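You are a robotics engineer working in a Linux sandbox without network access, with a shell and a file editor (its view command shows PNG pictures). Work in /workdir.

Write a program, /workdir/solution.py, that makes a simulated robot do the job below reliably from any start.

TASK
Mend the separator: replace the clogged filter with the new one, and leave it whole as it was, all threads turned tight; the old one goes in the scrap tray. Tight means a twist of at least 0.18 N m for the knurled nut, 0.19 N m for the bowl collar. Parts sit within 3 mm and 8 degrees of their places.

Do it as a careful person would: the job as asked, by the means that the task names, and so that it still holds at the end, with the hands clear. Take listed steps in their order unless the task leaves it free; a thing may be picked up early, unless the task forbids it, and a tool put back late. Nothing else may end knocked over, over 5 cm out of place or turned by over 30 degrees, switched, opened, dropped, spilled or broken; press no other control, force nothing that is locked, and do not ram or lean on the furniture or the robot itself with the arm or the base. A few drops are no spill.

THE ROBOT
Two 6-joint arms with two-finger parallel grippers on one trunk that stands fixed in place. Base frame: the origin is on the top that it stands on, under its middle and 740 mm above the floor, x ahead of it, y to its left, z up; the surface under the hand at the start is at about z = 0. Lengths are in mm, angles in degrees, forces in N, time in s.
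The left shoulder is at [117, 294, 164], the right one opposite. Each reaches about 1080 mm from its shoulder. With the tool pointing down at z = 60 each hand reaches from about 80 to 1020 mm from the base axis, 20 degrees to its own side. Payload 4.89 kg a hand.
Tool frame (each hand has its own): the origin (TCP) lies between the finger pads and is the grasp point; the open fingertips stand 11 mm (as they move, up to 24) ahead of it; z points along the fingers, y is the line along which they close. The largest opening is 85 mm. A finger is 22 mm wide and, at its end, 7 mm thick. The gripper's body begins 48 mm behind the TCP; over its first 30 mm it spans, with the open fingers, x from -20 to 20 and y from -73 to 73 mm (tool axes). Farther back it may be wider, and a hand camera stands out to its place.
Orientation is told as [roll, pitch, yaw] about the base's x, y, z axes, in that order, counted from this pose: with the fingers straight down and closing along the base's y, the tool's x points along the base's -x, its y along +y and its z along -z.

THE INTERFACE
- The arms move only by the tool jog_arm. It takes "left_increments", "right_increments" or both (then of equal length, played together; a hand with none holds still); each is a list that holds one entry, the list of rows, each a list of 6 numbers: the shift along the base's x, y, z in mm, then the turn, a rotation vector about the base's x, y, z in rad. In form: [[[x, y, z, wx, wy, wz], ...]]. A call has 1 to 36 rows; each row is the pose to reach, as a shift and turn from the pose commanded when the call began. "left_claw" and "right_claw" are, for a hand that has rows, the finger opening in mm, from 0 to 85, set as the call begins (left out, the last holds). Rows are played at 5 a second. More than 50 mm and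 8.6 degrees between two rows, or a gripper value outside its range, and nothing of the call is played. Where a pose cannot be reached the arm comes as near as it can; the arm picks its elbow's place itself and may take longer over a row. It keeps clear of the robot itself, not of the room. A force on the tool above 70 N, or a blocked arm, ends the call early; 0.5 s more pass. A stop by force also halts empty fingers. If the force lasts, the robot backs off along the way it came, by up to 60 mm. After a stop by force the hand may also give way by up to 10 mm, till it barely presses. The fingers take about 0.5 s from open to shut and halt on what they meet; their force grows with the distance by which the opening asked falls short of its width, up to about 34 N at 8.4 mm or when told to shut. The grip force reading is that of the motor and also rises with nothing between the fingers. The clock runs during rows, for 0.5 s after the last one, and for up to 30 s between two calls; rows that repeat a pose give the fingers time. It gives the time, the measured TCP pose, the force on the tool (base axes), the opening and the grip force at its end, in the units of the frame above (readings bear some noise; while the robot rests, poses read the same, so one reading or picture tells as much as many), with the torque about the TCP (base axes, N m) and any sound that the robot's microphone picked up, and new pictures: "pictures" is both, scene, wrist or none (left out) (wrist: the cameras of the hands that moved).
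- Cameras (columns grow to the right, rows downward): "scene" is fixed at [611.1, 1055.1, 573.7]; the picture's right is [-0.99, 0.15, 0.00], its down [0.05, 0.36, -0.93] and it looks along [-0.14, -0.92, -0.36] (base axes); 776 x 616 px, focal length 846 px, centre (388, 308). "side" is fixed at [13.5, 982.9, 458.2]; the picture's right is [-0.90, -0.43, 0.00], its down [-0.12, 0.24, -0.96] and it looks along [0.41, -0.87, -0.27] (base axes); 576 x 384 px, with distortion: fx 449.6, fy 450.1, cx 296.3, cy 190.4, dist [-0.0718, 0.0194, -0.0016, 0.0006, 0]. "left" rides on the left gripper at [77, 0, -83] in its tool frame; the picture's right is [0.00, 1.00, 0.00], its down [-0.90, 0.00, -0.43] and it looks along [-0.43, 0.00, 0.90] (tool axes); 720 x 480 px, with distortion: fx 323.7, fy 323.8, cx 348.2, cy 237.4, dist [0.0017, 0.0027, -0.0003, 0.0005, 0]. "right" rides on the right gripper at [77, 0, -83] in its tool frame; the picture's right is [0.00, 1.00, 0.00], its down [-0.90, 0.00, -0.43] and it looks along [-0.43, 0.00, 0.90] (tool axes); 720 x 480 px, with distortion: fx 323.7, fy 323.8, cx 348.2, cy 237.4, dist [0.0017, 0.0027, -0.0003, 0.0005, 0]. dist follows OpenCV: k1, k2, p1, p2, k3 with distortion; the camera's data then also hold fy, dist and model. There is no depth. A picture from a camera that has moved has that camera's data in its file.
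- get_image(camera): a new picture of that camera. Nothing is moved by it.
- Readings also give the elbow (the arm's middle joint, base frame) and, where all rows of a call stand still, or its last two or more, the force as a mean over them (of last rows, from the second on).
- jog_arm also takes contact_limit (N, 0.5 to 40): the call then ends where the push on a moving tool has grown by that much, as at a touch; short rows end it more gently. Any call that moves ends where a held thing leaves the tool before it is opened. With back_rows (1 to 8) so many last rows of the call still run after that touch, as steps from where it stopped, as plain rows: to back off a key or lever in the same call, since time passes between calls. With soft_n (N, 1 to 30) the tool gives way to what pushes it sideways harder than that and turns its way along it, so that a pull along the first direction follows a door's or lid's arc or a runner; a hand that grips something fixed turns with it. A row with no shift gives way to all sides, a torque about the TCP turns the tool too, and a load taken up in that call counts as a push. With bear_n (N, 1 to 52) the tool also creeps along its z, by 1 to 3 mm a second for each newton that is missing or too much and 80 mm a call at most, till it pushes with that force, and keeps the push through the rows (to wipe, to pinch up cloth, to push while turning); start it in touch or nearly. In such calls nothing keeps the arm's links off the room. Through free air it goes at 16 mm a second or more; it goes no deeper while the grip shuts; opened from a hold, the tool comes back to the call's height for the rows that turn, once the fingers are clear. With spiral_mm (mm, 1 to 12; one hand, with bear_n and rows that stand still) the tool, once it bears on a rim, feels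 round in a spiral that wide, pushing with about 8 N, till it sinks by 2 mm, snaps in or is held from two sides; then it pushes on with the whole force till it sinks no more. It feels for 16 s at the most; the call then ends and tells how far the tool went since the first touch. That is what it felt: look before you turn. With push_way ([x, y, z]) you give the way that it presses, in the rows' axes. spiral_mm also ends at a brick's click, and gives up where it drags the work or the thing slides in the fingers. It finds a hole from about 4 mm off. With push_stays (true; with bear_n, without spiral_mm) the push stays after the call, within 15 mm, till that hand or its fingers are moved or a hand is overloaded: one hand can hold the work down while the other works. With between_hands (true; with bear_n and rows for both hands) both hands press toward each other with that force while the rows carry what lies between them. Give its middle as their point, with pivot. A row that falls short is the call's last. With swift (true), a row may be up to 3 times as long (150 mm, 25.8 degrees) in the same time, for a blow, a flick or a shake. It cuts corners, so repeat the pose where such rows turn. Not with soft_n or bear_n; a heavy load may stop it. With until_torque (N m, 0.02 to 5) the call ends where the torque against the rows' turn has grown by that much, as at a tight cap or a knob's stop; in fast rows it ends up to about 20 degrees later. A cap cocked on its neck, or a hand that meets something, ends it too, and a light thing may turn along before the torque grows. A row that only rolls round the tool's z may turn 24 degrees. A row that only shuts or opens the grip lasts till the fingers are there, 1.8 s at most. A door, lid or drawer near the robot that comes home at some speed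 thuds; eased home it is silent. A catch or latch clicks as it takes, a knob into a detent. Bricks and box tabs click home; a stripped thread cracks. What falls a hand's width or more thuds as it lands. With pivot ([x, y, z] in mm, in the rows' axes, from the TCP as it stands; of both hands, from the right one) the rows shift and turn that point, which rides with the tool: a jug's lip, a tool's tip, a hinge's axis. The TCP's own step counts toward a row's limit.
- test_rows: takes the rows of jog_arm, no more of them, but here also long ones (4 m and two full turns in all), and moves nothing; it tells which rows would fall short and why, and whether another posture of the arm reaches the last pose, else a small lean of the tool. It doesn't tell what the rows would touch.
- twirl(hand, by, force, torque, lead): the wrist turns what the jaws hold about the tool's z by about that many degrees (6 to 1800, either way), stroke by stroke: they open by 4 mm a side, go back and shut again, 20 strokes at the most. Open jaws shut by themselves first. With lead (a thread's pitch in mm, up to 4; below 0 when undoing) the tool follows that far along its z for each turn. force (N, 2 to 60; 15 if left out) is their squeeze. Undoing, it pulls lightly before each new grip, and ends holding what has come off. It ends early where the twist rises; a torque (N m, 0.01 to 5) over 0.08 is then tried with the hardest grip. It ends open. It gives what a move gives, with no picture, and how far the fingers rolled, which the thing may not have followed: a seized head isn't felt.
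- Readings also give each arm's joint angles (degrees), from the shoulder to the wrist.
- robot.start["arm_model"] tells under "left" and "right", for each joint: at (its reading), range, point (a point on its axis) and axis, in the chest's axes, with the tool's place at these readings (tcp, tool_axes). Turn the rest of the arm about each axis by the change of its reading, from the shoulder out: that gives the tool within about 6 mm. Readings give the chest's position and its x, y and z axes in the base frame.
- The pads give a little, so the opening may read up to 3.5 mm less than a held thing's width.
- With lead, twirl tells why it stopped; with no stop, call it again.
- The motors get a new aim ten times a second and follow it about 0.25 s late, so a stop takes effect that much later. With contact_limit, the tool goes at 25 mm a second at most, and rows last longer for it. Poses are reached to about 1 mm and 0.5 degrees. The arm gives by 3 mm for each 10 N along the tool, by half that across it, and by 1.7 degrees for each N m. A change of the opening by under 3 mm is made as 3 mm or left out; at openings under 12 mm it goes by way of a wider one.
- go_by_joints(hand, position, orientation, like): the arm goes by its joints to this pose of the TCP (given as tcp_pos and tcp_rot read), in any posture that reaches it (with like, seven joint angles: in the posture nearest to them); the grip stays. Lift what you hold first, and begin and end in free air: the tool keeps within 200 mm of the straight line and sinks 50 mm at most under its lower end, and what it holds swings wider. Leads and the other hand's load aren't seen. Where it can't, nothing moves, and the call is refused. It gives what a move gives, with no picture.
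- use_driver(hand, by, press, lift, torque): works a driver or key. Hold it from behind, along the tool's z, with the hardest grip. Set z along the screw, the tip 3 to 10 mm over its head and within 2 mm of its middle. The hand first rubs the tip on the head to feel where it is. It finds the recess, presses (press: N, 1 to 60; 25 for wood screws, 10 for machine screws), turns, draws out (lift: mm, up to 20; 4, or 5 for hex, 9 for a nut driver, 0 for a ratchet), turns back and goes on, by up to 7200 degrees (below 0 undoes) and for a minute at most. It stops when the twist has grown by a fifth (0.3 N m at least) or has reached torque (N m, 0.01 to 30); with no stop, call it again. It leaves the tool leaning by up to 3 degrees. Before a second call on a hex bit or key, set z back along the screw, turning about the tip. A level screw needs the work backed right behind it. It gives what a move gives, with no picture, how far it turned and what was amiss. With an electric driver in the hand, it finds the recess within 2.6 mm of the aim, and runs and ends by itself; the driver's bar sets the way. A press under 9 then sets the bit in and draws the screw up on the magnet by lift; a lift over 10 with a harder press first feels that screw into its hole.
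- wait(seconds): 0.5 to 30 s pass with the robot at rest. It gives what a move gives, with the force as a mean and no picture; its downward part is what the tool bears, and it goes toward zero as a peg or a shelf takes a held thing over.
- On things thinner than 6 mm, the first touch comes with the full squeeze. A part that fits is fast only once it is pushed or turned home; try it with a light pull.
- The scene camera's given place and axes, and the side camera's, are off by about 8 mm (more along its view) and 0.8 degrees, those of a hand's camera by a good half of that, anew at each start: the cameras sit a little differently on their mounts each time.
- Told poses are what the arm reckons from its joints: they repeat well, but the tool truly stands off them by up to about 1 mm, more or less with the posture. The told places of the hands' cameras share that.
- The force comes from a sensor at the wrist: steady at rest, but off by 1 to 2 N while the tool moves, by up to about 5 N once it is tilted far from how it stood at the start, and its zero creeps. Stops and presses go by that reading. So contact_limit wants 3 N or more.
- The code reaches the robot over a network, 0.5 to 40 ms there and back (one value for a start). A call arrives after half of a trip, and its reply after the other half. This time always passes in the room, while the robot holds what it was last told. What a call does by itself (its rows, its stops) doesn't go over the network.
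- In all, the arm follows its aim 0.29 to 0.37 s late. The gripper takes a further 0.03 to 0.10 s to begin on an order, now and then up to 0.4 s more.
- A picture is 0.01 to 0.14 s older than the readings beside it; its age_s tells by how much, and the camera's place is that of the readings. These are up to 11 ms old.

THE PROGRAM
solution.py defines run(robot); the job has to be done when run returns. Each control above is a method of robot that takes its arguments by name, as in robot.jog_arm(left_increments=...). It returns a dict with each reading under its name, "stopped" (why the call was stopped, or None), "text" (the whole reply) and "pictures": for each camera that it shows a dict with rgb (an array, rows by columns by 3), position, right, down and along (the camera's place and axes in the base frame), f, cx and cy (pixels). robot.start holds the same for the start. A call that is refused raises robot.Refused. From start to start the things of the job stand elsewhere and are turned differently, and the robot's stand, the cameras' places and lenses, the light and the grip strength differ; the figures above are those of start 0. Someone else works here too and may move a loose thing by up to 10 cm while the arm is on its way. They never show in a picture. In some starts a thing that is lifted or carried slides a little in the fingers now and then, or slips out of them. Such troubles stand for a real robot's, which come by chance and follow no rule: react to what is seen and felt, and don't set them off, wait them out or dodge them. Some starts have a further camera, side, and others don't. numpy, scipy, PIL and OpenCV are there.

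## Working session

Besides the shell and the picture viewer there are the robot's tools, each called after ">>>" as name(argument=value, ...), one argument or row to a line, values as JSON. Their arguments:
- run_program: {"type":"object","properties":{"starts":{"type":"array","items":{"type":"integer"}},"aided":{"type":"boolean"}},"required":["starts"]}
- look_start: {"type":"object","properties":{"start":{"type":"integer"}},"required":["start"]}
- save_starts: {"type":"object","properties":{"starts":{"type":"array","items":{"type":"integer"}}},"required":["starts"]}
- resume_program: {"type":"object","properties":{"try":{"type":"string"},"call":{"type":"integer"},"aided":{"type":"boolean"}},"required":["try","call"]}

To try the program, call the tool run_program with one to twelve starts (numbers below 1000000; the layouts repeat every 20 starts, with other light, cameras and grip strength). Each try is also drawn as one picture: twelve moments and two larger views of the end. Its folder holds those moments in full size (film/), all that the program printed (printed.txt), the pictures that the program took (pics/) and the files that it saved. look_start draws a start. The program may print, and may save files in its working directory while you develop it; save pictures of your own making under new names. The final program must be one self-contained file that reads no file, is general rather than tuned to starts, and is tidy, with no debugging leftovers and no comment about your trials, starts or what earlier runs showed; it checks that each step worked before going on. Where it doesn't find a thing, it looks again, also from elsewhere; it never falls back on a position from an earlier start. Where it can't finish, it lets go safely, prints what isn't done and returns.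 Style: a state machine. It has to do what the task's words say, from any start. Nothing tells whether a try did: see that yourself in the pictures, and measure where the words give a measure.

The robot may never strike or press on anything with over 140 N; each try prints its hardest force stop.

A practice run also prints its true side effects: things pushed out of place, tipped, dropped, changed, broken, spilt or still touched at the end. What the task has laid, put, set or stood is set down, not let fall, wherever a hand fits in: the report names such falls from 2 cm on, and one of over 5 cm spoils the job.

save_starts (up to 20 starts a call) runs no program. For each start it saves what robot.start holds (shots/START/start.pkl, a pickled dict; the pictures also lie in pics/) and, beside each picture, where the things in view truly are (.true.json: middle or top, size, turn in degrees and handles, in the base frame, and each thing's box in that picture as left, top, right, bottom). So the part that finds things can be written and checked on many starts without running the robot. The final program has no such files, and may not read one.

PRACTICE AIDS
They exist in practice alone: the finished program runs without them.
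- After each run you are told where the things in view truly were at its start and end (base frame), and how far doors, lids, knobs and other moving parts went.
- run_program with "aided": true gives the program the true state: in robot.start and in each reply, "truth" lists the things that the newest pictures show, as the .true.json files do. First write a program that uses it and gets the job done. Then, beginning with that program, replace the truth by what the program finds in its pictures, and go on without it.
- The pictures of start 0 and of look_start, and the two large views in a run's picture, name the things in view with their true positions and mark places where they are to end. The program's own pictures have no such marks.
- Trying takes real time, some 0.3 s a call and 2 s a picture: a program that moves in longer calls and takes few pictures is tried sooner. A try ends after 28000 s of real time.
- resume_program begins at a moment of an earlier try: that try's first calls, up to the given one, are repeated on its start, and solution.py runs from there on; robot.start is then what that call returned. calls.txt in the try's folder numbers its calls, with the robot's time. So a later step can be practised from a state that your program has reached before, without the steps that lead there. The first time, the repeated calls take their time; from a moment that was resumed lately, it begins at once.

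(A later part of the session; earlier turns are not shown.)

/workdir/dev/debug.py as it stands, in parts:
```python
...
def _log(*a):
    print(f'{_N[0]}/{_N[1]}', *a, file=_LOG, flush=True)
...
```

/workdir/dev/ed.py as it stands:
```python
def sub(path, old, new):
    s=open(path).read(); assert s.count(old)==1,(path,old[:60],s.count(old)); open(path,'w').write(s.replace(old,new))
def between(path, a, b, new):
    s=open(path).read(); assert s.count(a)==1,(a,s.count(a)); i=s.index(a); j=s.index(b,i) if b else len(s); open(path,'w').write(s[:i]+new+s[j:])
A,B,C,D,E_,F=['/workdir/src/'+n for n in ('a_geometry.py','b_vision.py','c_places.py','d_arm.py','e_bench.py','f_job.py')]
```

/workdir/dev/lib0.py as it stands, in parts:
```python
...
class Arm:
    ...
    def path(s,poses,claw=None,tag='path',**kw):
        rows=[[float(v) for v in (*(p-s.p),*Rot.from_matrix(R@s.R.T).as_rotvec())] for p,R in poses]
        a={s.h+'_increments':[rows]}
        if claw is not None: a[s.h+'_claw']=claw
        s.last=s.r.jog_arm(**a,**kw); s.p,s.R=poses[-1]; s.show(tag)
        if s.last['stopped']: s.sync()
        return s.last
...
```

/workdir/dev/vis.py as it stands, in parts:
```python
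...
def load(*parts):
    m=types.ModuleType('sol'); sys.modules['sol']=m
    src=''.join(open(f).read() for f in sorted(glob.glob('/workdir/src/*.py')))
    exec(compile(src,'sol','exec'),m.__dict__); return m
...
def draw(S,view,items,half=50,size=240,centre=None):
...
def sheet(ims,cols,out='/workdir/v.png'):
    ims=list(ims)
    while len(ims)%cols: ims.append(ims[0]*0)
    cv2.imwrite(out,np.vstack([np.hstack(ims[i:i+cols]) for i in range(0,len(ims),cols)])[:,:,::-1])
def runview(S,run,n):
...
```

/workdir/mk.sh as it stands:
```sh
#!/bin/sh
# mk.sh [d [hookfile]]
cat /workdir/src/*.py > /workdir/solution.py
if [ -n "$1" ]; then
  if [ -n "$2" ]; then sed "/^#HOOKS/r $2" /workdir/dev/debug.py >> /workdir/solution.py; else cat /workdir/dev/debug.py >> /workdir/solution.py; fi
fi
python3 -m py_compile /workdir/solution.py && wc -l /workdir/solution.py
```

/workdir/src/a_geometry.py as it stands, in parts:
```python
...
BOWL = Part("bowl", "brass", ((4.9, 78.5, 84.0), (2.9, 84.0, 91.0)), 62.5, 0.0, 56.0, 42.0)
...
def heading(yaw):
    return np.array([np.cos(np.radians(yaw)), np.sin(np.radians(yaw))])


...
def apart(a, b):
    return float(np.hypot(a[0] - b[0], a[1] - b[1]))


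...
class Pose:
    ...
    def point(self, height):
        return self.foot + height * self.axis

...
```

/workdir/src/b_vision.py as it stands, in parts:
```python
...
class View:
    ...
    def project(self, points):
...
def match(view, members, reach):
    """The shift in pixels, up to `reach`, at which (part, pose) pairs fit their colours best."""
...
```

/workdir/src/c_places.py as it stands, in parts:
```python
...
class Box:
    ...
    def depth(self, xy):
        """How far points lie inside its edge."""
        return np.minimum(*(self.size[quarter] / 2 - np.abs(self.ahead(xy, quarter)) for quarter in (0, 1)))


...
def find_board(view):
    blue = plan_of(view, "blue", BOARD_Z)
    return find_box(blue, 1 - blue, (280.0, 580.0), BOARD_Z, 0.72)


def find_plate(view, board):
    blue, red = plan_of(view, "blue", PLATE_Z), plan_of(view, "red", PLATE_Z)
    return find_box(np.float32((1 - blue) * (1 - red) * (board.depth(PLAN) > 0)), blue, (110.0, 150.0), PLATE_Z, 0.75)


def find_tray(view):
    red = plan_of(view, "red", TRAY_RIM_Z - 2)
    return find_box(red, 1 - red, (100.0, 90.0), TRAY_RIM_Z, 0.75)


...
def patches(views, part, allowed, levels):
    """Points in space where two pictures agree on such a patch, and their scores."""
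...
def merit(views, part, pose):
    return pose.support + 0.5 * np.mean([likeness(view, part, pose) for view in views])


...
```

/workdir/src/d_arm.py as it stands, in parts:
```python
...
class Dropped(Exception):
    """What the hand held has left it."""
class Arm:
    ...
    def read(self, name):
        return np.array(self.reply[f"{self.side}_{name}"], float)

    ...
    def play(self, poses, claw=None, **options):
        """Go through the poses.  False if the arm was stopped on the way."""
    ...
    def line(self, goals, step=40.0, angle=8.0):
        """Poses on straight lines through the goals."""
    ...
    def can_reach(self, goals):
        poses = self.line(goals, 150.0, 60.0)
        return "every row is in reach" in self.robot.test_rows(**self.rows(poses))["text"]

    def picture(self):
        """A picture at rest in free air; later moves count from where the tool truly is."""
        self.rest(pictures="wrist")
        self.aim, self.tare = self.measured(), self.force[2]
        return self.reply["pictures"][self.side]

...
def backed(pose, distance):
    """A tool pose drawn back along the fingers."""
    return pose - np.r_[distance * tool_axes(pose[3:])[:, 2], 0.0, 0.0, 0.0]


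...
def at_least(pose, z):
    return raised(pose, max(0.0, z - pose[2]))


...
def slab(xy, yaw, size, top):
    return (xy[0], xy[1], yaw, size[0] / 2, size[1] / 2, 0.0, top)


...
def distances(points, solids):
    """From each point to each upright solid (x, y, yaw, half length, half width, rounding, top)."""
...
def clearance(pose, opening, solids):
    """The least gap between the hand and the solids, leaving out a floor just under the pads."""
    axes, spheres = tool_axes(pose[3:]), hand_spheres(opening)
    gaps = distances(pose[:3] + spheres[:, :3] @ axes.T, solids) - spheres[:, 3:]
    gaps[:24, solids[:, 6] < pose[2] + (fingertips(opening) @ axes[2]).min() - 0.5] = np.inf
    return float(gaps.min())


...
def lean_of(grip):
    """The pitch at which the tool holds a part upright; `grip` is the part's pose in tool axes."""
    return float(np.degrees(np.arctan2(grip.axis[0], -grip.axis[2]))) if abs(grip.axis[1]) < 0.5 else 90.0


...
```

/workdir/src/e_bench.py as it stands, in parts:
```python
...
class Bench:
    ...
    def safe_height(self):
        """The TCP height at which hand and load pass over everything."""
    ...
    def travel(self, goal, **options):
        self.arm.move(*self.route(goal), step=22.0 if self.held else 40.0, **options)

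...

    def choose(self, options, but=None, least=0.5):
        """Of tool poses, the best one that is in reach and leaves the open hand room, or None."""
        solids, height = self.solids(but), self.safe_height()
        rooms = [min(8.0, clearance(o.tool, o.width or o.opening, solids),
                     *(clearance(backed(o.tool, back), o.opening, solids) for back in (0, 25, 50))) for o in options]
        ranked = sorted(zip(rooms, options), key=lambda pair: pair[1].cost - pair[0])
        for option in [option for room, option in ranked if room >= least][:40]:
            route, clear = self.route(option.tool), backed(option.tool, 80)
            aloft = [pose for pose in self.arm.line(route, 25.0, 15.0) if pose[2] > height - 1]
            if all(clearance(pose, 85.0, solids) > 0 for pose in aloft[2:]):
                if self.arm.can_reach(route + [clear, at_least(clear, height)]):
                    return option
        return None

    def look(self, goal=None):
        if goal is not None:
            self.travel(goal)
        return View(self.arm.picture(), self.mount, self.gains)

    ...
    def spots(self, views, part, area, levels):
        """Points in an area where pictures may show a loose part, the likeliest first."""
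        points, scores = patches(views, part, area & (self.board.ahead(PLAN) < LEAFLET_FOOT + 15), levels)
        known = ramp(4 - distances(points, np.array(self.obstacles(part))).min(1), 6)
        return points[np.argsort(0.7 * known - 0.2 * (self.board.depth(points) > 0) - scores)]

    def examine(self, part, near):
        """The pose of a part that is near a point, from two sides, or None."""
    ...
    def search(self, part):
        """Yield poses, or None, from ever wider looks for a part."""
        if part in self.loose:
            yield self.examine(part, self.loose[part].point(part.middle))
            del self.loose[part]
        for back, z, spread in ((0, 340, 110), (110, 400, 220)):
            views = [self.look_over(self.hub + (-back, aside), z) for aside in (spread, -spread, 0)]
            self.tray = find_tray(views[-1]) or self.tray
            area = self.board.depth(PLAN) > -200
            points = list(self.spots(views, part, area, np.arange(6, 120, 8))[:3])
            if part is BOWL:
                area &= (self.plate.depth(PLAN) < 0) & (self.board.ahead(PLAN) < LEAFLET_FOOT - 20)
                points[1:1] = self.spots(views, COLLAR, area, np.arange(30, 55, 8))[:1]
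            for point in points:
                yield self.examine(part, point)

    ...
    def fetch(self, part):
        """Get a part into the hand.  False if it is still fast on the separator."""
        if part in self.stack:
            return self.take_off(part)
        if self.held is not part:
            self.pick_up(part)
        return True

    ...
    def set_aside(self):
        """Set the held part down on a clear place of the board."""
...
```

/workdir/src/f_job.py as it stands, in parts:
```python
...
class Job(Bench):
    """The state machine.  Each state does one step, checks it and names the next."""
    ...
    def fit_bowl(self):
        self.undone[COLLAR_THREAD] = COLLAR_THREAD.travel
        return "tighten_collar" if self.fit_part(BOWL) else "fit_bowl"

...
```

```bash
cd /workdir/dev; for r in 021 023; do grep calibrate ../runs/019_start36/log.txt >> ../runs/${r}_start36/log.txt; done; cat > t26.py <<'E'
from vis import *
import time
S=load(); np.set_printoptions(precision=1,suppress=True,linewidth=170)
ims=[]; tr=(168,-21,25); last=[]
f0=S.fit
def spy(v,part,*a,**k):
    r=f0(v,part,*a,**k); last.append((part,r)); return r
S.fit=spy
for run,ns in (('023_start36',(24,25)),('023_start36',(46,47)),('023_start36',(68,69)),('021_start36',(24,25))):
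    V=[runview(S,run,n-OFF) for OFF in [int(sys.argv[1])] for n in ns]; print([v.tcp for v in V],[v.eye for v in V])
    area=np.linalg.norm(S.PLAN-tr[:2],axis=-1)<80
    P,s=S.patches(V,S.BOWL,area,np.arange(10,70,4))
    for i in np.argsort(-s)[:1]:
        p=S.fit_bowl(V,P[i]); print(run,P[i],round(float(s[i]),2),p.point(45.5)-tr,round(p.tilt),round(p.support,2),round(S.merit(V,S.BOWL,p),2),[(r.point(q.middle),round(r.tilt),round(r.support,2)) for q,r in last[-2:]])
    for v in V: ims.append(draw(S,v,last[-2:],half=60,size=300,centre=v.project(np.array(tr,float))))
sheet(ims,4)
E
ls ../runs/023_start36/pics | head -5; python3 t26.py 1
```

```text
126_right.json
126_right.png
129_right.json
129_right.png
132_right.json
[array([176.3, -31.6, 251.7]), array([176.2, -31.8, 252.5])] [array([ 98.8, -29.9, 330.5]), array([ 173.9, -109.4,  331.2])]
023_start36 [222.  38.  66.] 0.56 [26.6 32.1 39.6] 85 0.35 0.61 [(array([163.5, -20.5,  61.1]), 98, 0.37), (array([222.1,  38.9,  67.7]), 87, 0.33)]
[array([177.2, -35.2, 252. ]), array([177.9, -36.1, 252.4])] [array([ 99.5, -33.9, 330.7]), array([ 175.3, -113.8,  331. ])]
023_start36 [222.  38.  46.] 0.55 [94.2 61.4 14.2] 85 0.0 0.21 [(array([288.9,  43. ,  36.9]), 112, 0.44), (array([223.3,  36.6,  42.6]), 82, 0.29)]
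[array([178.4, -35.5, 252. ]), array([177.7, -35.8, 252.6])] [array([100.8, -32.7, 330.7]), array([ 175.5, -113.5,  331.2])]
023_start36 [222.  38.  66.] 0.55 [26.3 31.7 40.1] 85 0.33 0.59 [(array([163.4, -20.4,  61.2]), 98, 0.36), (array([221.9,  38.5,  68.6]), 87, 0.3)]
[array([174. , -30.1, 252.3]), array([173.5, -29.7, 252.4])] [array([ 96.5, -27.7, 331.1]), array([ 171.3, -107.4,  331. ])]
021_start36 [154.  18.  22.] 0.67 [-0.8 -1.6  5.6] 87 0.4 0.68 [(array([173.7, -38.8,  29.8]), 93, 0.39), (array([152.6,  13.7,  32.5]), 97, 0.4)]
```

View /workdir/v.png

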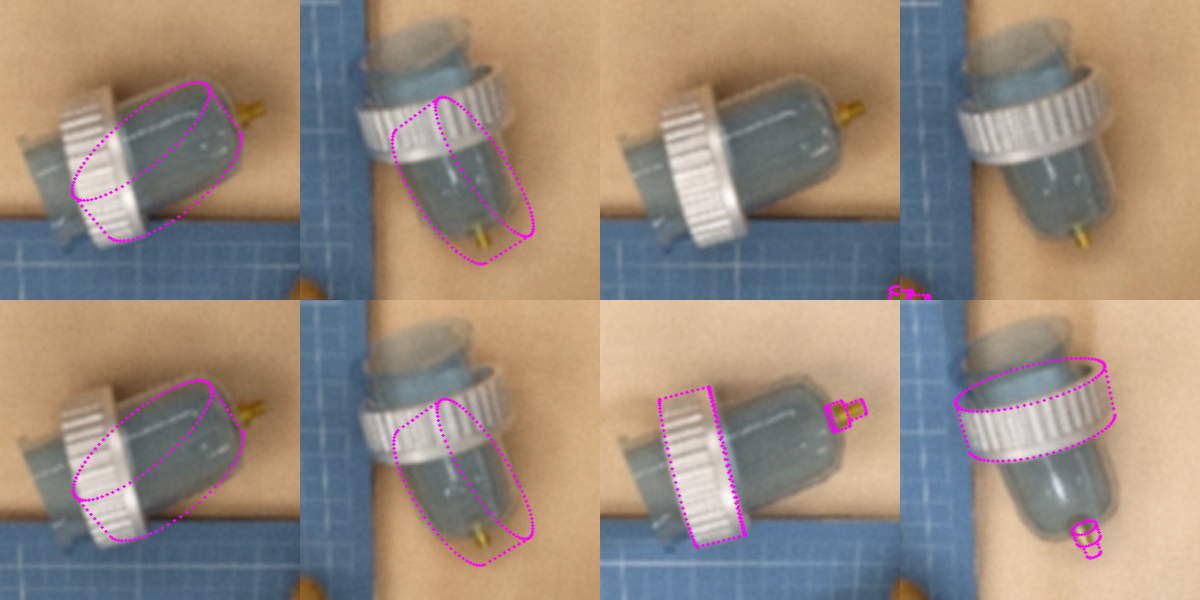

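```bash
cd /workdir; cat > dev/bowls.py <<'E'
Job.PATIENCE = 30
def _drop_bowl(self):
    d = self.__dict__
    rng = d.setdefault('_rng', np.random.default_rng(zlib.crc32(self.arm.robot.start['pictures']['right']['rgb'].tobytes())))
    d['_n'] = d.get('_n', 0) + 1; d['_fails'] = 0
    way = heading(rng.choice([90, 90, -110]) + rng.uniform(-25, 25)); far = rng.uniform(8, 100)
    pose = np.r_[self.hub + far * way, self.safe_height(), rng.normal(0, 1, 2), 0.0]
    go = np.r_[way * rng.choice([-1, 1]), np.zeros(4)]
    self.travel(pose - 33 * go)
    _log('   DROP', self.held.name, far * way)
    self.arm.holding = False
    self.arm.play([pose + go * k for k in (-11, 11, 33, 44)], claw=self.held.width + 15)
    raise Dropped('let go on purpose')
def _remove_bowl(self):
    if not self.fetch(BOWL): return 'undo_collar'
    if abs(lean_of(self.grip)) > 8 or self.__dict__.get('_n', 0) >= 6:
        self.set_aside()
        return 'done' if self._n >= 6 else 'remove_bowl'
    _drop_bowl(self)
Job.remove_bowl = _remove_bowl
_back_off = Job.back_off
def _bo(self):
    self._fails = self.__dict__.get('_fails', 0) + 1
    if self._fails >= 2: return 'done'
    return _back_off(self)
Job.back_off = _bo
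E
./mk.sh d dev/bowls.py
```

```text
1702 /workdir/solution.py
```

>>> run_program(
  starts=[0,1,2,3,12,16,18,14],
  aided=true,
)

```text
start 0: the program ran to its end; ended at 636 s after 375 calls; force stops 0; side effects: none; picture: runs/024_start0/film.png
truly, at the start (base frame, mm): vane ring middle [290.0, 145.0, 72.0], turned -90.0 degrees; new filter middle [166.0, 42.0, 22.0], turned 57.0 degrees; baffle disc middle [290.0, 145.0, 108.0], turned -86.0 degrees; separator bowl middle [290.0, 145.0, 108.0], turned -90.0 degrees; knurled nut middle [290.0, 145.0, 119.0], turned -90.0 degrees; bowl collar middle [290.0, 145.0, 62.0], turned -90.0 degrees; clogged filter middle [290.0, 145.0, 90.0], turned -90.0 degrees; trap scrap top [251.0, -43.0, 12.0], turned 168.0 degrees; separator leaflet middle [551.0, 160.0, 133.0], turned -89.0 degrees; separator head middle [290.0, 145.0, 68.0], turned -90.0 degrees; scrap tray middle [251.0, -43.0, 19.0], turned 168.0 degrees; work board middle [290.0, 145.0, 4.0], turned -90.0 degrees
truly, at the end (base frame, mm): vane ring middle [290.0, 145.0, 72.0], turned -90.0 degrees; new filter middle [166.0, 42.0, 22.0], turned 58.0 degrees; baffle disc middle [290.0, 145.0, 108.0], turned -86.0 degrees; separator bowl middle [288.0, 288.0, 32.0], turned 28.0 degrees; knurled nut middle [290.0, 145.0, 119.0], turned -90.0 degrees; bowl collar middle [286.0, 271.0, 37.0], turned -29.0 degrees; clogged filter middle [290.0, 145.0, 90.0], turned -90.0 degrees; trap scrap top [251.0, -43.0, 12.0], turned 168.0 degrees; separator head middle [290.0, 145.0, 68.0], turned -90.0 degrees; work board middle [290.0, 145.0, 4.0], turned -90.0 degrees; separator leaflet middle [551.0, 160.0, 133.0], turned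 -89.0 degrees; scrap tray middle [251.0, -43.0, 19.0], turned 168.0 degrees
In remove_bowl: let go on purpose
In remove_bowl: the hand has no room at the bowl
In remove_bowl: the hand has no room at the bowl

start 1: the program ran to its end; ended at 406 s after 258 calls; force stops 0; side effects: none; picture: runs/024_start1/film.png
truly, at the start (base frame, mm): vane ring middle [340.0, 95.0, 72.0], turned -90.0 degrees; new filter middle [240.0, -83.0, 22.0], turned 150.0 degrees; baffle disc middle [340.0, 95.0, 108.0], turned -86.0 degrees; separator bowl middle [340.0, 95.0, 108.0], turned -90.0 degrees; knurled nut middle [340.0, 95.0, 119.0], turned -90.0 degrees; bowl collar middle [340.0, 95.0, 62.0], turned -90.0 degrees; clogged filter middle [340.0, 95.0, 90.0], turned -90.0 degrees; trap scrap top [400.0, -125.0, 12.0], turned -90.0 degrees; separator leaflet middle [603.0, 78.0, 133.0], turned -91.0 degrees; scrap tray middle [400.0, -125.0, 19.0], turned -90.0 degrees; separator head middle [340.0, 95.0, 68.0], turned -90.0 degrees; work board middle [340.0, 95.0, 4.0], turned -90.0 degrees
truly, at the end (base frame, mm): vane ring middle [339.0, 95.0, 72.0], turned -90.0 degrees; new filter middle [240.0, -83.0, 22.0], turned 150.0 degrees; baffle disc middle [339.0, 95.0, 108.0], turned -86.0 degrees; separator bowl middle [300.0, 275.0, 31.0], turned 148.0 degrees; knurled nut middle [339.0, 95.0, 119.0], turned -90.0 degrees; bowl collar middle [296.0, 239.0, 36.0], turned -4.0 degrees; clogged filter middle [339.0, 95.0, 90.0], turned -90.0 degrees; trap scrap top [400.0, -125.0, 12.0], turned -90.0 degrees; separator head middle [339.0, 95.0, 68.0], turned -90.0 degrees; work board middle [340.0, 95.0, 4.0], turned -90.0 degrees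; separator leaflet middle [603.0, 78.0, 133.0], turned -91.0 degrees
In remove_bowl: let go on purpose
In remove_bowl: let go on purpose
In remove_bowl: the hand has no room at the bowl
In remove_bowl: the hand has no room at the bowl

start 2: the program ran to its end; ended at 687 s after 325 calls; force stops 0; side effects: none; picture: runs/024_start2/film.png
truly, at the start (base frame, mm): vane ring middle [340.0, 95.0, 72.0], turned -90.0 degrees; new filter middle [281.0, -63.0, 22.0], turned 60.0 degrees; baffle disc middle [340.0, 95.0, 108.0], turned -86.0 degrees; separator bowl middle [340.0, 95.0, 108.0], turned -90.0 degrees; knurled nut middle [340.0, 95.0, 119.0], turned -90.0 degrees; bowl collar middle [340.0, 95.0, 62.0], turned -90.0 degrees; clogged filter middle [340.0, 95.0, 90.0], turned -90.0 degrees; trap scrap top [400.0, -125.0, 12.0], turned -90.0 degrees; separator leaflet middle [600.0, 95.0, 133.0], turned -90.0 degrees; scrap tray middle [400.0, -125.0, 19.0], turned -90.0 degrees; separator head middle [340.0, 95.0, 68.0], turned -90.0 degrees
truly, at the end (base frame, mm): vane ring middle [337.0, 92.0, 72.0], turned -90.0 degrees; new filter middle [281.0, -63.0, 22.0], turned 60.0 degrees; baffle disc middle [337.0, 92.0, 108.0], turned -86.0 degrees; separator bowl middle [333.0, 69.0, 147.0], turned 76.0 degrees; knurled nut middle [337.0, 92.0, 119.0], turned -90.0 degrees; bowl collar middle [338.0, 94.0, 109.0], turned -167.0 degrees; clogged filter middle [337.0, 92.0, 90.0], turned -90.0 degrees; trap scrap top [400.0, -125.0, 12.0], turned -90.0 degrees; separator head middle [337.0, 92.0, 68.0], turned -90.0 degrees; scrap tray middle [400.0, -125.0, 19.0], turned -90.0 degrees; work board middle [340.0, 95.0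, 4.0], turned -90.0 degrees; separator leaflet middle [600.0, 95.0, 133.0], turned -90.0 degrees
In remove_bowl: let go on purpose
In remove_bowl: let go on purpose
In remove_bowl: the bowl is not to be found
In remove_bowl: the bowl is not to be found

start 3: the program ran to its end; ended at 495 s after 228 calls; force stops 0; side effects: none; picture: runs/024_start3/film.png
truly, at the start (base frame, mm): vane ring middle [390.0, 145.0, 72.0], turned -90.0 degrees; new filter middle [236.0, -40.0, 18.0], turned 125.0 degrees; baffle disc middle [390.0, 145.0, 108.0], turned -85.0 degrees; separator bowl middle [390.0, 145.0, 108.0], turned -90.0 degrees; knurled nut middle [390.0, 145.0, 119.0], turned -90.0 degrees; bowl collar middle [390.0, 145.0, 62.0], turned -90.0 degrees; clogged filter middle [390.0, 145.0, 90.0], turned -90.0 degrees; trap scrap top [450.0, -75.0, 12.0], turned -90.0 degrees; separator leaflet middle [653.0, 172.0, 133.0], turned -90.0 degrees; scrap tray middle [450.0, -75.0, 19.0], turned -90.0 degrees; separator head middle [390.0, 145.0, 68.0], turned -90.0 degrees; work board middle [390.0, 145.0, 4.0], turned -90.0 degrees
truly, at the end (base frame, mm): vane ring middle [389.0, 145.0, 72.0], turned -91.0 degrees; new filter middle [235.0, -39.0, 18.0], turned 125.0 degrees; baffle disc middle [389.0, 145.0, 108.0], turned -85.0 degrees; separator bowl middle [396.0, 55.0, 41.0], turned 96.0 degrees; knurled nut middle [389.0, 145.0, 119.0], turned -90.0 degrees; bowl collar middle [396.0, 57.0, 45.0], turned -27.0 degrees; clogged filter middle [389.0, 145.0, 90.0], turned -91.0 degrees; trap scrap top [450.0, -75.0, 12.0], turned -90.0 degrees; separator head middle [389.0, 145.0, 68.0], turned -90.0 degrees; work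 board middle [390.0, 145.0, 4.0], turned -90.0 degrees; separator leaflet middle [653.0, 172.0, 133.0], turned -90.0 degrees; scrap tray middle [450.0, -75.0, 19.0], turned -90.0 degrees
In remove_bowl: let go on purpose
In remove_bowl: let go on purpose
In remove_bowl: the hand has no room at the bowl
In remove_bowl: the bowl is not to be found

start 12: the program ran to its end; ended at 566 s after 235 calls; force stops 0; side effects: none; picture: runs/024_start12/film.png
truly, at the start (base frame, mm): vane ring middle [390.0, -5.0, 72.0], turned -90.0 degrees; new filter middle [267.0, -151.0, 22.0], turned 170.0 degrees; baffle disc middle [390.0, -5.0, 108.0], turned -86.0 degrees; separator bowl middle [390.0, -5.0, 108.0], turned -90.0 degrees; knurled nut middle [390.0, -5.0, 119.0], turned -90.0 degrees; bowl collar middle [390.0, -5.0, 62.0], turned -90.0 degrees; clogged filter middle [390.0, -5.0, 90.0], turned -90.0 degrees; trap scrap top [450.0, -225.0, 12.0], turned -90.0 degrees; separator leaflet middle [655.0, -20.0, 133.0], turned -89.0 degrees; scrap tray middle [450.0, -225.0, 19.0], turned -90.0 degrees; separator head middle [390.0, -5.0, 68.0], turned -90.0 degrees; work board middle [390.0, -5.0, 4.0], turned -90.0 degrees
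truly, at the end (base frame, mm): vane ring middle [389.0, -5.0, 72.0], turned -91.0 degrees; new filter middle [267.0, -151.0, 22.0], turned 170.0 degrees; baffle disc middle [389.0, -5.0, 108.0], turned -86.0 degrees; separator bowl middle [342.0, 105.0, 36.0], turned 154.0 degrees; knurled nut middle [389.0, -5.0, 119.0], turned -90.0 degrees; bowl collar middle [340.0, 109.0, 36.0], turned 17.0 degrees; clogged filter middle [389.0, -5.0, 90.0], turned -91.0 degrees; trap scrap top [450.0, -225.0, 12.0], turned -90.0 degrees; separator head middle [389.0, -5.0, 68.0], turned -90.0 degrees; work board middle [390.0, -5.0, 4.0], turned -90.0 degrees; separator leaflet middle [655.0, -20.0, 133.0], turned -89.0 degrees; scrap tray middle [450.0, -225.0, 19.0], turned -90.0 degrees
In remove_bowl: let go on purpose
In remove_bowl: the bowl is not to be found
In remove_bowl: the bowl is not to be found

start 16: the program ran to its end; ended at 281 s after 175 calls; force stops 0; side effects: none; picture: runs/024_start16/film.png
truly, at the start (base frame, mm): vane ring middle [340.0, 95.0, 72.0], turned -90.0 degrees; new filter middle [234.0, 53.0, 22.0], turned -96.0 degrees; baffle disc middle [340.0, 95.0, 108.0], turned -86.0 degrees; separator bowl middle [340.0, 95.0, 108.0], turned -90.0 degrees; knurled nut middle [340.0, 95.0, 119.0], turned -90.0 degrees; bowl collar middle [340.0, 95.0, 62.0], turned -90.0 degrees; clogged filter middle [340.0, 95.0, 90.0], turned -90.0 degrees; trap scrap top [400.0, -125.0, 12.0], turned -90.0 degrees; scrap tray middle [400.0, -125.0, 19.0], turned -90.0 degrees; separator leaflet middle [600.0, 82.0, 133.0], turned -88.0 degrees; separator head middle [340.0, 95.0, 68.0], turned -90.0 degrees; work board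 middle [340.0, 95.0, 4.0], turned -90.0 degrees
truly, at the end (base frame, mm): vane ring middle [338.0, 93.0, 72.0], turned -90.0 degrees; new filter middle [234.0, 53.0, 22.0], turned -95.0 degrees; baffle disc middle [338.0, 93.0, 108.0], turned -86.0 degrees; separator bowl middle [283.0, -48.0, 32.0], turned 4.0 degrees; knurled nut middle [338.0, 93.0, 119.0], turned -90.0 degrees; bowl collar middle [295.0, -21.0, 36.0], turned -24.0 degrees; clogged filter middle [338.0, 93.0, 90.0], turned -90.0 degrees; trap scrap top [400.0, -125.0, 12.0], turned -90.0 degrees; separator head middle [338.0, 93.0, 68.0], turned -90.0 degrees; work board middle [340.0, 95.0, 4.0], turned -90.0 degrees; scrap tray middle [400.0, -125.0, 19.0], turned -90.0 degrees; separator leaflet middle [600.0, 82.0, 133.0], turned -88.0 degrees
In remove_bowl: let go on purpose
In remove_bowl: let go on purpose
In remove_bowl: the hand has no room at the bowl
In remove_bowl: the hand has no room at the bowl

start 18: the program ran to its end; ended at 694 s after 518 calls; force stops 0; side effects: none; picture: runs/024_start18/film.png
truly, at the start (base frame, mm): vane ring middle [290.0, -5.0, 72.0], turned -90.0 degrees; new filter middle [180.0, 3.0, 22.0], turned -3.0 degrees; baffle disc middle [290.0, -5.0, 108.0], turned -86.0 degrees; separator bowl middle [290.0, -5.0, 108.0], turned -90.0 degrees; knurled nut middle [290.0, -5.0, 119.0], turned -90.0 degrees; bowl collar middle [290.0, -5.0, 62.0], turned -90.0 degrees; clogged filter middle [290.0, -5.0, 90.0], turned -90.0 degrees; trap scrap top [350.0, -225.0, 12.0], turned -90.0 degrees; separator leaflet middle [557.0, 39.0, 133.0], turned -89.0 degrees; separator head middle [290.0, -5.0, 68.0], turned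 -90.0 degrees; scrap tray middle [350.0, -225.0, 19.0], turned -90.0 degrees; work board middle [290.0, -5.0, 4.0], turned -90.0 degrees
truly, at the end (base frame, mm): vane ring middle [289.0, -5.0, 72.0], turned -91.0 degrees; new filter middle [179.0, 4.0, 22.0], turned 0.0 degrees; baffle disc middle [289.0, -5.0, 108.0], turned -86.0 degrees; separator bowl middle [204.0, -21.0, 35.0], turned -25.0 degrees; knurled nut middle [289.0, -5.0, 119.0], turned -90.0 degrees; bowl collar middle [202.0, -23.0, 36.0], turned 170.0 degrees; clogged filter middle [289.0, -5.0, 90.0], turned -90.0 degrees; trap scrap top [350.0, -225.0, 12.0], turned -90.0 degrees; separator head middle [289.0, -5.0, 68.0], turned -90.0 degrees; work board middle [290.0, -5.0, 4.0], turned -90.0 degrees; scrap tray middle [350.0, -225.0, 19.0], turned -90.0 degrees; separator leaflet middle [557.0, 39.0, 133.0], turned -89.0 degrees
In remove_bowl: let go on purpose
In remove_bowl: the hand has no room at the bowl
In remove_bowl: the hand has no room at the bowl

start 14: the program ran to its end; ended at 622 s after 257 calls; force stops 0; side effects: none; picture: runs/024_start14/film.png
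truly, at the start (base frame, mm): vane ring middle [390.0, 45.0, 72.0], turned -90.0 degrees; new filter middle [304.0, 74.0, 22.0], turned -99.0 degrees; baffle disc middle [390.0, 45.0, 108.0], turned -86.0 degrees; separator bowl middle [390.0, 45.0, 108.0], turned -90.0 degrees; knurled nut middle [390.0, 45.0, 119.0], turned -90.0 degrees; bowl collar middle [390.0, 45.0, 62.0], turned -90.0 degrees; clogged filter middle [390.0, 45.0, 90.0], turned -90.0 degrees; trap scrap top [450.0, -175.0, 12.0], turned -90.0 degrees; separator leaflet middle [653.0, 19.0, 133.0], turned -91.0 degrees; separator head middle [390.0, 45.0, 68.0], turned -90.0 degrees; scrap tray middle [450.0, -175.0, 19.0], turned -90.0 degrees; work board middle [390.0, 45.0, 4.0], turned -90.0 degrees
truly, at the end (base frame, mm): vane ring middle [390.0, 45.0, 72.0], turned -90.0 degrees; new filter middle [304.0, 74.0, 22.0], turned -99.0 degrees; baffle disc middle [390.0, 45.0, 108.0], turned -86.0 degrees; separator bowl middle [431.0, 156.0, 42.0], turned 83.0 degrees; knurled nut middle [390.0, 45.0, 119.0], turned -90.0 degrees; bowl collar middle [436.0, 146.0, 25.0], turned -59.0 degrees; clogged filter middle [390.0, 45.0, 90.0], turned -90.0 degrees; trap scrap top [450.0, -175.0, 12.0], turned -90.0 degrees; separator head middle [390.0, 45.0, 68.0], turned -90.0 degrees; work board middle [390.0, 45.0, 4.0], turned -90.0 degrees; scrap tray middle [450.0, -175.0, 19.0], turned -90.0 degrees; separator leaflet middle [653.0, 19.0, 133.0], turned -91.0 degrees
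In remove_bowl: let go on purpose
In remove_bowl: the bowl is not to be found
In remove_bowl: the bowl is not to be found
```

```bash
cd /workdir; for s in 0 1 2 3 12 14 16 18; do echo "--- $s"; sed -n '/DROP/,$p' runs/024_start$s/log.txt | grep -E "DROP|examine.*P\(|close_in|lower|TROUBLE|T separator bowl|T bowl collar" | awk '!/T (separator bowl|bowl collar)/ || (p<2){print} /T (separator bowl|bowl collar)/{p++} /DROP/{p=0}' | sed 's/ tcp.*//; s/  */ /g; s/(bowl P.*G(/G(/' | cut -c1-150 | head -12; done
```

```text
--- 0
93/14 DROP bowl [-7.2 90.8]
99/15 T separator bowl ([288.0, 288.0, 32.0], 100) yaw 28.0
99/15 T bowl collar ([286.0, 271.0, 37.0], 113) yaw -29.0
122/23 examine (bowl [286. 274. 54.]) -> P([283.9 244.4 42.9] t103.1 ax[ 5.9 55.5] s0.69) 
162/23 TROUBLE the hand has no room at the bowl
191/32 examine (bowl [286. 274. 54.]) -> P([286.4 279.2 37.6] t86.5 ax[ 1.9 -57.2] s0.54) 
198/33 close_in G([301.7 211.4 58.4 30. 3.5 92. ] c35)) -> False w57.6 None
225/42 examine (bowl [286. 274. 54.]) -> P([286.5 279.1 37.4] t85.8 ax[ 1.4 -57.1] s0.58) 
255/52 examine (bowl [286. 274. 54.]) -> P([286.4 278.8 36.7] t86.7 ax[ 1.9 -57.2] s0.58) 
262/53 close_in G([279.4 210.4 57.2 -30. 3.3 91.9] c35)) -> False w57.3 None
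289/62 examine (bowl [286. 274. 54.]) -> P([286.4 279. 37.3] t85.7 ax[ 1.3 -57.1] s0.55) 
296/63 close_in G([282.1 213. 57.3 -33.3 -24.9 109.3] c27)) -> False w57.3 None
--- 1
93/14 DROP bowl [37.1 80.9]
99/15 T separator bowl ([391.0, 200.0, 54.0], 0) yaw -93.0
99/15 T bowl collar ([390.0, 200.0, 18.0], 0) yaw 27.0
134/27 examine (bowl [392. 202. 86.]) -> P([390.9 199.9 8. ] t0.0 ax[0. 0.] s0.82) 
139/28 close_in G([391.2 199.9 64. 0. -0. 0. ] c0)) -> True w41.9 P([-0.7 0. 55.8] t179.8 ax[0.2 0. ] s0.00)
141/28 DROP bowl [-26.7 67.5]
147/29 T separator bowl ([300.0, 275.0, 31.0], 97) yaw 148.0
147/29 T bowl collar ([296.0, 239.0, 36.0], 90) yaw -4.0
170/37 examine (bowl [300. 244. 30.]) -> P([295.4 232.5 37.3] t101.1 ax[ 7.1 55.8] s0.64) 
210/37 TROUBLE the hand has no room at the bowl
218/39 examine (bowl [305.9 315. 21. ]) -> P([294.9 230. 38.2] t98.4 ax[ 7.1 56.2] s0.66) 
258/39 TROUBLE the hand has no room at the bowl
--- 2
93/14 DROP bowl [-29.1 -29.9]
99/15 T separator bowl ([206.0, 26.0, 30.0], 100) yaw -82.0
99/15 T bowl collar ([242.0, 30.0, 36.0], 90) yaw 101.0
122/23 examine (bowl [242. 26. 30.]) -> P([249.5 30.5 38.1] t101.7 ax[-55.9 -5.1] s0.66) 
134/24 close_in G([190.5 24.9 39.9 0. -11.7 5.2] c23)) -> True w40.4 P([-59.6 0. 13.8] t90.0 ax[57.3 -0. ] s0.00)
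146/27 lower ([336. 256. 8.] 0.00) -> True 
152/29 examine (bowl [296.8 256.4 29. ]) -> P([378.1 256.1 36.8] t96.0 ax[-57. 0.7] s0.66) 
157/30 close_in G([306.9 256.7 38.5 0. 56. 179.3] c11)) -> True w40.4 P([37.3 0. 58.8] t140.1 ax[-36.7 0. ] s0.00)
170/33 lower ([336. 256. 8.] 0.00) -> True 
176/35 examine (bowl [335.9 255.4 92.8]) -> P([336.5 255.4 8. ] t0.0 ax[0. 0.] s0.64) 
181/36 close_in G([336.6 255.8 64. 0. -0. 0. ] c0)) -> True w40.4 P([ 0.3 0. 56.5] t180.0 ax[-0. 0.] s0.00)
183/36 DROP bowl [ -2. -43.2]
--- 3
93/14 DROP bowl [28.5 81.4]
99/15 T separator bowl ([438.0, 267.0, 54.0], 0) yaw -85.0
99/15 T bowl collar ([438.0, 267.0, 18.0], 0) yaw 35.0
122/23 examine (bowl [428. 262. 54.]) -> P([439.6 267. 8. ] t0.0 ax[0. 0.] s0.79) 
127/24 close_in G([439.3 266.8 64. 0. -0. 0. ] c0)) -> True w41.6 P([ 0.3 0. 56.1] t179.8 ax[-0.2 -0. ] s0.00)
129/24 DROP bowl [ 5.4 -67.2]
135/25 T separator bowl ([396.0, 55.0, 41.0], 133) yaw 96.0
135/25 T bowl collar ([396.0, 57.0, 45.0], 146) yaw -27.0
152/31 examine (bowl [384. 112. 62.]) -> P([411.9 190.9 65.9] t106.9 ax[-15.2 -52.7] s0.53) 
152/31 TROUBLE the hand has no room at the bowl
228/55 TROUBLE the bowl is not to be found
--- 12
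93/14 DROP bowl [-19.1 76.1]
99/15 T separator bowl ([342.0, 105.0, 36.0], 112) yaw 154.0
99/15 T bowl collar ([340.0, 109.0, 36.0], 124) yaw 17.0
167/38 TROUBLE the bowl is not to be found
235/60 TROUBLE the bowl is not to be found
--- 14
91/13 DROP bowl [17.5 38.3]
97/14 T separator bowl ([431.0, 156.0, 42.0], 134) yaw 83.0
97/14 T bowl collar ([436.0, 146.0, 25.0], 164) yaw -59.0
114/20 examine (bowl [386. 80. 54.]) -> P([436.2 147.4 26.5] t81.1 ax[-30.4 -47.7] s0.57) 
189/45 TROUBLE the bowl is not to be found
257/67 TROUBLE the bowl is not to be found
--- 16
93/14 DROP bowl [ 7.8 31.5]
106/17 close_in G([339.4 95.1 118.5 0. 0. 0. ] c0)) -> True w41.9 P([-0.5 -0. 56.5] t179.9 ax[0.1 0. ] s0.00)
109/17 DROP bowl [ -9.4 -35.2]
115/18 T separator bowl ([283.0, -48.0, 32.0], 98) yaw 4.0
115/18 T bowl collar ([295.0, -21.0, 36.0], 90) yaw -24.0
132/24 examine (bowl [332. 60. 62.]) -> P([297.8 -14.6 36.2] t88.6 ax[26.4 50.9] s0.57) 
167/24 TROUBLE the hand has no room at the bowl
175/26 examine (bowl [336.8 60.6 38.4]) -> P([337. 54.9 46.9] t99.6 ax[ 0.7 56.5] s0.50) 
175/26 TROUBLE the hand has no room at the bowl
--- 18
93/14 DROP bowl [-29.3 -43.6]
99/15 T separator bowl ([209.0, -23.0, 35.0], 92) yaw -13.0
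99/15 T bowl collar ([209.0, -26.0, 36.0], 91) yaw 168.0
122/23 examine (bowl [202. -32. 30.]) -> P([216.1 21.5 40.7] t93.8 ax[ -9. -56.5] s0.79) 
150/24 close_in G([206.5 -37.8 50.8 -0. -3.8 81. ] c23)) -> False w57.6 None
156/26 examine (bowl [202.8 -62. 35.1]) -> P([208.3 22.5 39. ] t93.7 ax[ -3.4 -57.1] s0.56) 
196/27 close_in G([197.6 -36.2 47.3 -30. -3.7 86.6] c27)) -> False w57.6 None
235/40 examine (bowl [204. -62. 38.]) -> P([212.7 22.1 30.3] t87.8 ax[ -6.2 -56.9] s0.52) 
257/41 close_in G([205.3 -43.5 44.5 -0. -31.8 83.8] c14)) -> False w58.3 None
263/43 examine (bowl [203.6 -62.1 33.5]) -> P([214.8 22. 35.3] t91.2 ax[ -8.8 -56.6] s0.60) 
303/43 TROUBLE the hand has no room at the bowl
311/45 examine (bowl [201.8 -61.7 33.6]) -> P([204.4 22.9 37.4] t92.6 ax[ -1.7 -57.2] s0.53) 
```

```bash
cd /workdir/dev; cat > bowldata.py <<'E'
from vis import *
import re
def pairs(S,runs):
    out=[]
    for run in runs:
        T={}
        for l in open(f'/workdir/runs/{run}/log.txt'):
            q=re.search(r'T (separator bowl|bowl collar) \(\[(.*?)\], (\S+)\)',l)
            if q: T[q[1]]=(np.array(eval(q[2])),float(q[3]))
            q=re.match(r'\d+/(\d+) +examine \(bowl \[(.*?)\]\)',l)
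            if q and T:
                near=np.array(q[2].split(),float); n=int(q[1])-(run[:3] in('021','023'))
                if S.apart(near,T['separator bowl'][0])<60 and (not out or out[-1][:2]!=(run,n)): out.append((run,n,near,*T['separator bowl'],T['bowl collar'][0]))
    return out
RUNS=[f'024_start{s}' for s in (0,1,2,3,12,14,16,18)]+['021_start36','023_start36']
if __name__=='__main__':
    S=load(); P=pairs(S,RUNS); ims=[]; seen=set()
    for run,n,near,c,t,cc in P:
        key=(run,tuple(np.round(c/15)))
        if key in seen: continue
        seen.add(key); print(run,n,near,c,t,sum(p[0]==run and (p[3]==c).all() for p in P))
        for k in (n-1,n):
            v=runview(S,run,k); p=v.project(c); z=200/170
            ims.append(cv2.warpAffine(v.picture['rgb'],np.float32([[z,0,100-z*p[0]],[0,z,100-z*p[1]]]),(200,200)))
    sheet(ims[:36],6)
E
python3 bowldata.py
```

```text
024_start0 23 [286. 274.  54.] [288. 288.  32.] 100.0 8
024_start1 27 [392. 202.  86.] [391. 200.  54.] 0.0 1
024_start1 37 [300. 244.  30.] [300. 275.  31.] 97.0 2
024_start2 23 [242.  26.  30.] [206.  26.  30.] 100.0 1
024_start2 29 [296.8 256.4  29. ] [333. 256.  31.] 97.0 1
024_start2 35 [335.9 255.4  92.8] [336. 256.  54.] 0.0 1
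024_start2 54 [330.  58.  54.] [333.  69. 147.] 35.0 5
024_start3 23 [428. 262.  54.] [438. 267.  54.] 0.0 1
024_start3 31 [384. 112.  62.] [396.  55.  41.] 133.0 4
024_start12 23 [344. 112.  30.] [342. 105.  36.] 112.0 4
024_start14 34 [446. 138.  14.] [431. 156.  42.] 134.0 2
024_start18 23 [202. -32.  30.] [209. -23.  35.] 92.0 7
024_start18 62 [198.6 -61.5  33.1] [204. -21.  35.] 93.0 3
021_start36 46 [272.5 287.8  92.9] [266. 291.  54.] 0.0 21
```

View /workdir/v.png

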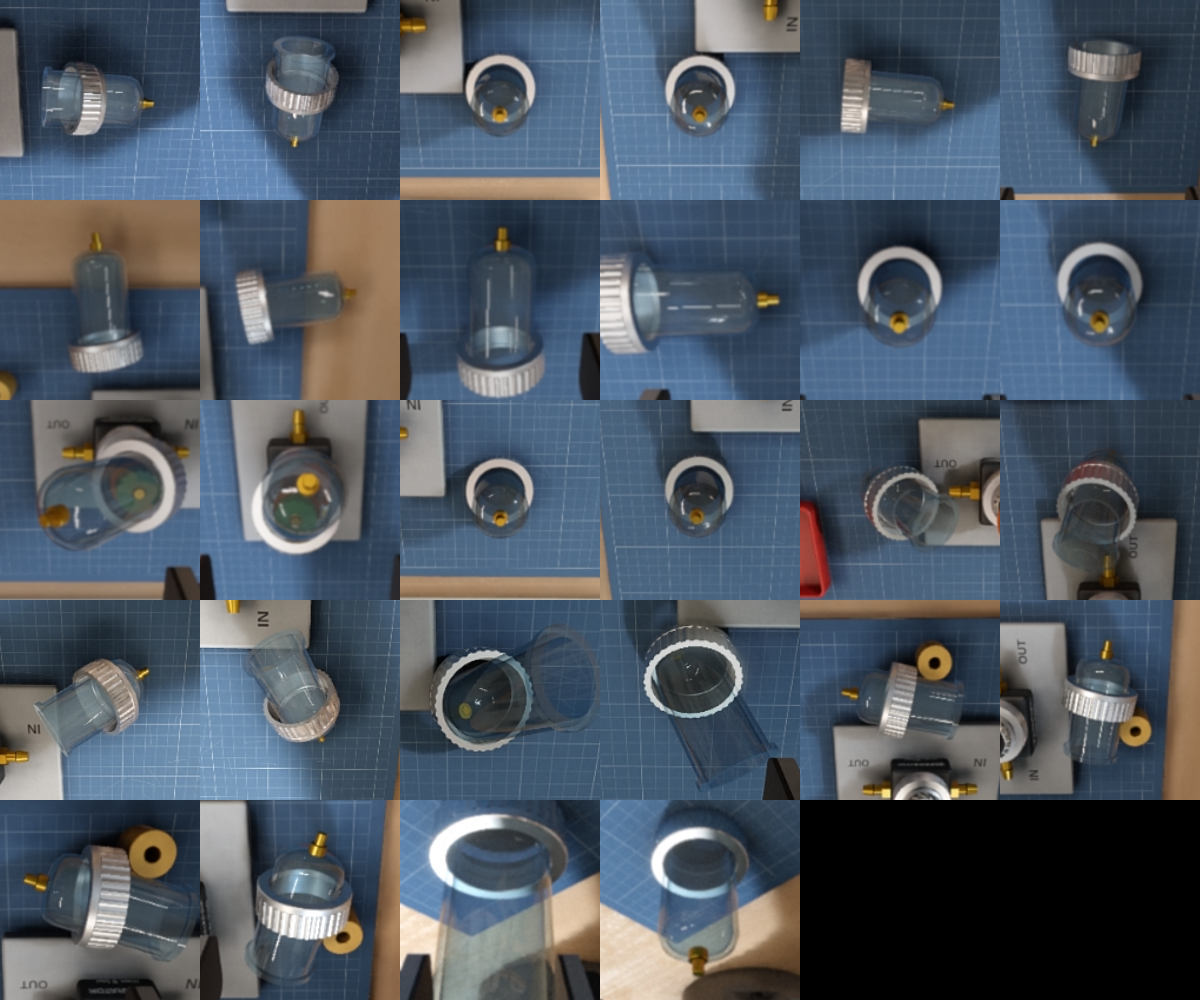

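```bash
cd /workdir; python3 - <<'E'
import sys; sys.path.insert(0,'dev')
from ed import *
between(E_,'    def choose(','    def look(self','''    def can_visit(self, tool, solids):
        """Whether the hand can get to a tool pose and away again, passing clear of the solids."""
        route, clear, height = self.route(tool), backed(tool, 80), self.safe_height()
        aloft = [pose for pose in self.arm.line(route, 25.0, 15.0) if pose[2] > height - 1]
        return (all(clearance(pose, 85.0, solids) > 0 for pose in aloft[2:])
                and self.arm.can_reach(route + [clear, at_least(clear, height)]))

    def choose(self, options, but=None, least=0.5):
        """Of tool poses, the best one that is in reach and leaves the open hand room, or None."""
        solids, barred = self.solids(but), []
        rooms = [min(8.0, clearance(o.tool, o.width or o.opening, solids),
                     *(clearance(backed(o.tool, back), o.opening, solids) for back in (0, 25, 50))) for o in options]
        for room, option in sorted(zip(rooms, options), key=lambda pair: pair[1].cost - pair[0]):
            if room >= least and len(barred) < 60 and all(np.abs(option.tool - tool).max() > 13 for tool in barred):
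                if self.can_visit(option.tool, solids):
                    return option
                barred.append(option.tool)
        return None

''')
sub(E_,'''        return points[np.argsort(0.7 * known - 0.2 * (self.board.depth(points) > 0) - scores)]
''','''        points = points[np.argsort(0.7 * known - 0.2 * (self.board.depth(points) > 0) - scores)]
        barbs = np.array([slab(self.hub, self.plate.yaw, (22, 126), 70)])      # they look like the drain
        return points[distances(points, barbs)[:, 0] > 0] if part is BOWL else points
''')
sub(E_,'area, np.arange(6, 120, 8))[:3])','area, np.arange(6, 200 if part is BOWL else 120, 8))[:3])')
E
cd dev; cat > t27.py <<'E'
from bowldata import *
from multiprocessing import Pool
S=load(); np.set_printoptions(precision=0,suppress=True,linewidth=170)
class R:
    start=pickle.load(open('/workdir/shots/0/start.pkl','rb'))
    class Refused(Exception): pass
    def test_rows(s,**k): return {'text':'every row is in reach'}
def job(run):
    J=S.Job(R()); v=runview(S,run,1); J.board=S.find_board(v); J.plate=S.find_plate(v,J.board); J.tray=S.find_tray(v); del J.stack[S.BOWL]
    q=re.search(r'T new filter \(\[(.*?)\]',open(f'/workdir/runs/{run}/log.txt').read()); J.loose[S.NEW]=S.Pose(np.array(eval(q[1]))-[0,0,14],S.UP); return J
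def one(c):
    run,n,near,c,t,cc=c; J=job(run); it=iter([runview(S,run,k) for k in (n-1,n)]); J.viewpoint=lambda *a:1; J.look=lambda t:next(it)
    if t==35: near=np.array([329,47,178.])
    p=J.examine(S.BOWL,near)
    return f'{run[9:]}:{n} t{t:.0f} '+(f'err {p.point(45.5)-c} t{p.tilt:.0f} s{p.support:.2f}' if p else 'None')
if __name__=='__main__':
    for run in RUNS[:8]:
        J=job(run); L=open(f'/workdir/runs/{run}/log.txt').read()
        for m in re.finditer(r'T separator bowl \(\[(.*?)\], (\S+)\).*\n(?:.*\n){0,8}?\d+/(\d+) +on_stem \(bowl\) -> None',L):
            V=[runview(S,run,int(m[3])+k) for k in (1,2,3)]
            print(run[9:],m[1],m[2],J.spots(V,S.BOWL,J.board.depth(S.PLAN)>-200,np.arange(6,200,8))[:3].tolist())
    P=pairs(S,RUNS[:8]); P=[p for i,p in enumerate(P) if sum(q[0]==p[0] and (q[3]==p[3]).all() for q in P[:i])<3]
    print(*Pool(2).map(one,P),sep=' | ')
E
time python3 t27.py
```

```text
0 288.0, 288.0, 32.0 100 [[268.0, 144.0, 142.0], [258.0, 124.0, 198.0], [258.0, 166.0, 198.0]]
1 391.0, 200.0, 54.0 0 [[392.0, 202.0, 86.0], [318.0, 94.0, 142.0], [308.0, 116.0, 198.0]]
1 300.0, 275.0, 31.0 97 [[318.0, 96.0, 142.0], [308.0, 116.0, 198.0], [308.0, 74.0, 198.0]]
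2 206.0, 26.0, 30.0 100 [[316.0, 94.0, 142.0], [278.0, -32.0, 86.0], [278.0, -50.0, 78.0]]
2 333.0, 69.0, 147.0 35 [[330.0, 48.0, 174.0], [278.0, -26.0, 94.0], [278.0, -50.0, 78.0]]
3 438.0, 267.0, 54.0 0 [[438.0, 266.0, 94.0], [370.0, 144.0, 142.0], [358.0, 124.0, 198.0]]
3 396.0, 55.0, 41.0 133 [[368.0, 144.0, 142.0], [358.0, 166.0, 198.0], [358.0, 126.0, 190.0]]
12 342.0, 105.0, 36.0 112 [[368.0, -6.0, 142.0], [360.0, -26.0, 190.0], [360.0, 14.0, 190.0]]
14 431.0, 156.0, 42.0 134 [[370.0, 44.0, 142.0], [360.0, 66.0, 190.0], [360.0, 26.0, 190.0]]
16 283.0, -48.0, 32.0 98 [[316.0, 94.0, 142.0], [308.0, 74.0, 190.0], [306.0, 116.0, 198.0]]
18 209.0, -23.0, 35.0 92 [[202.0, -62.0, 30.0], [268.0, -6.0, 142.0], [260.0, 14.0, 190.0]]
0:23 t100 err [1. 0. 1.] t103 s0.69 | 0:25 t100 None | 0:32 t100 None | 1:27 t0 err [-0. -0. -0.] t0 s0.82 | 1:37 t97 err [ 1.  2. -2.] t101 s0.68 | 1:39 t97 err [ 0. -1.  1.] t98 s0.64 | 2:23 t100 err [-1.  0. -1.] t102 s0.66 | 2:29 t97 err [-0.  1.  1.] t96 s0.66 | 2:35 t0 err [ 0. -1. -0.] t0 s0.63 | 2:54 t35 None | 2:58 t35 None | 2:60 t35 None | 3:23 t0 err [ 2.  0. -0.] t0 s0.79 | 3:31 t133 None | 3:33 t133 None | 3:40 t133 None | 12:23 t112 None | 12:34 t112 None | 12:45 t112 None | 14:34 t134 None | 14:56 t134 None | 18:23 t92 err [-0. -0.  3.] t94 s0.79 | 18:26 t92 err [-3.  0.  1.] t94 s0.57 | 18:29 t92 None | 18:48 t93 err [-6.  1.  0.] t95 s0.52 | 18:55 t93 None | 18:59 t93 err [-5.  0.  1.] t95 s0.56 | 18:62 t93 err [-3.  1.  0.] t92 s0.56 | 18:65 t95 err [-2.  1.  0.] t94 s0.51 | 18:72 t95 err [-2.  1.  0.] t95 s0.72
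real	2m24.777s
user	4m19.970s
sys	0m0.906s
```

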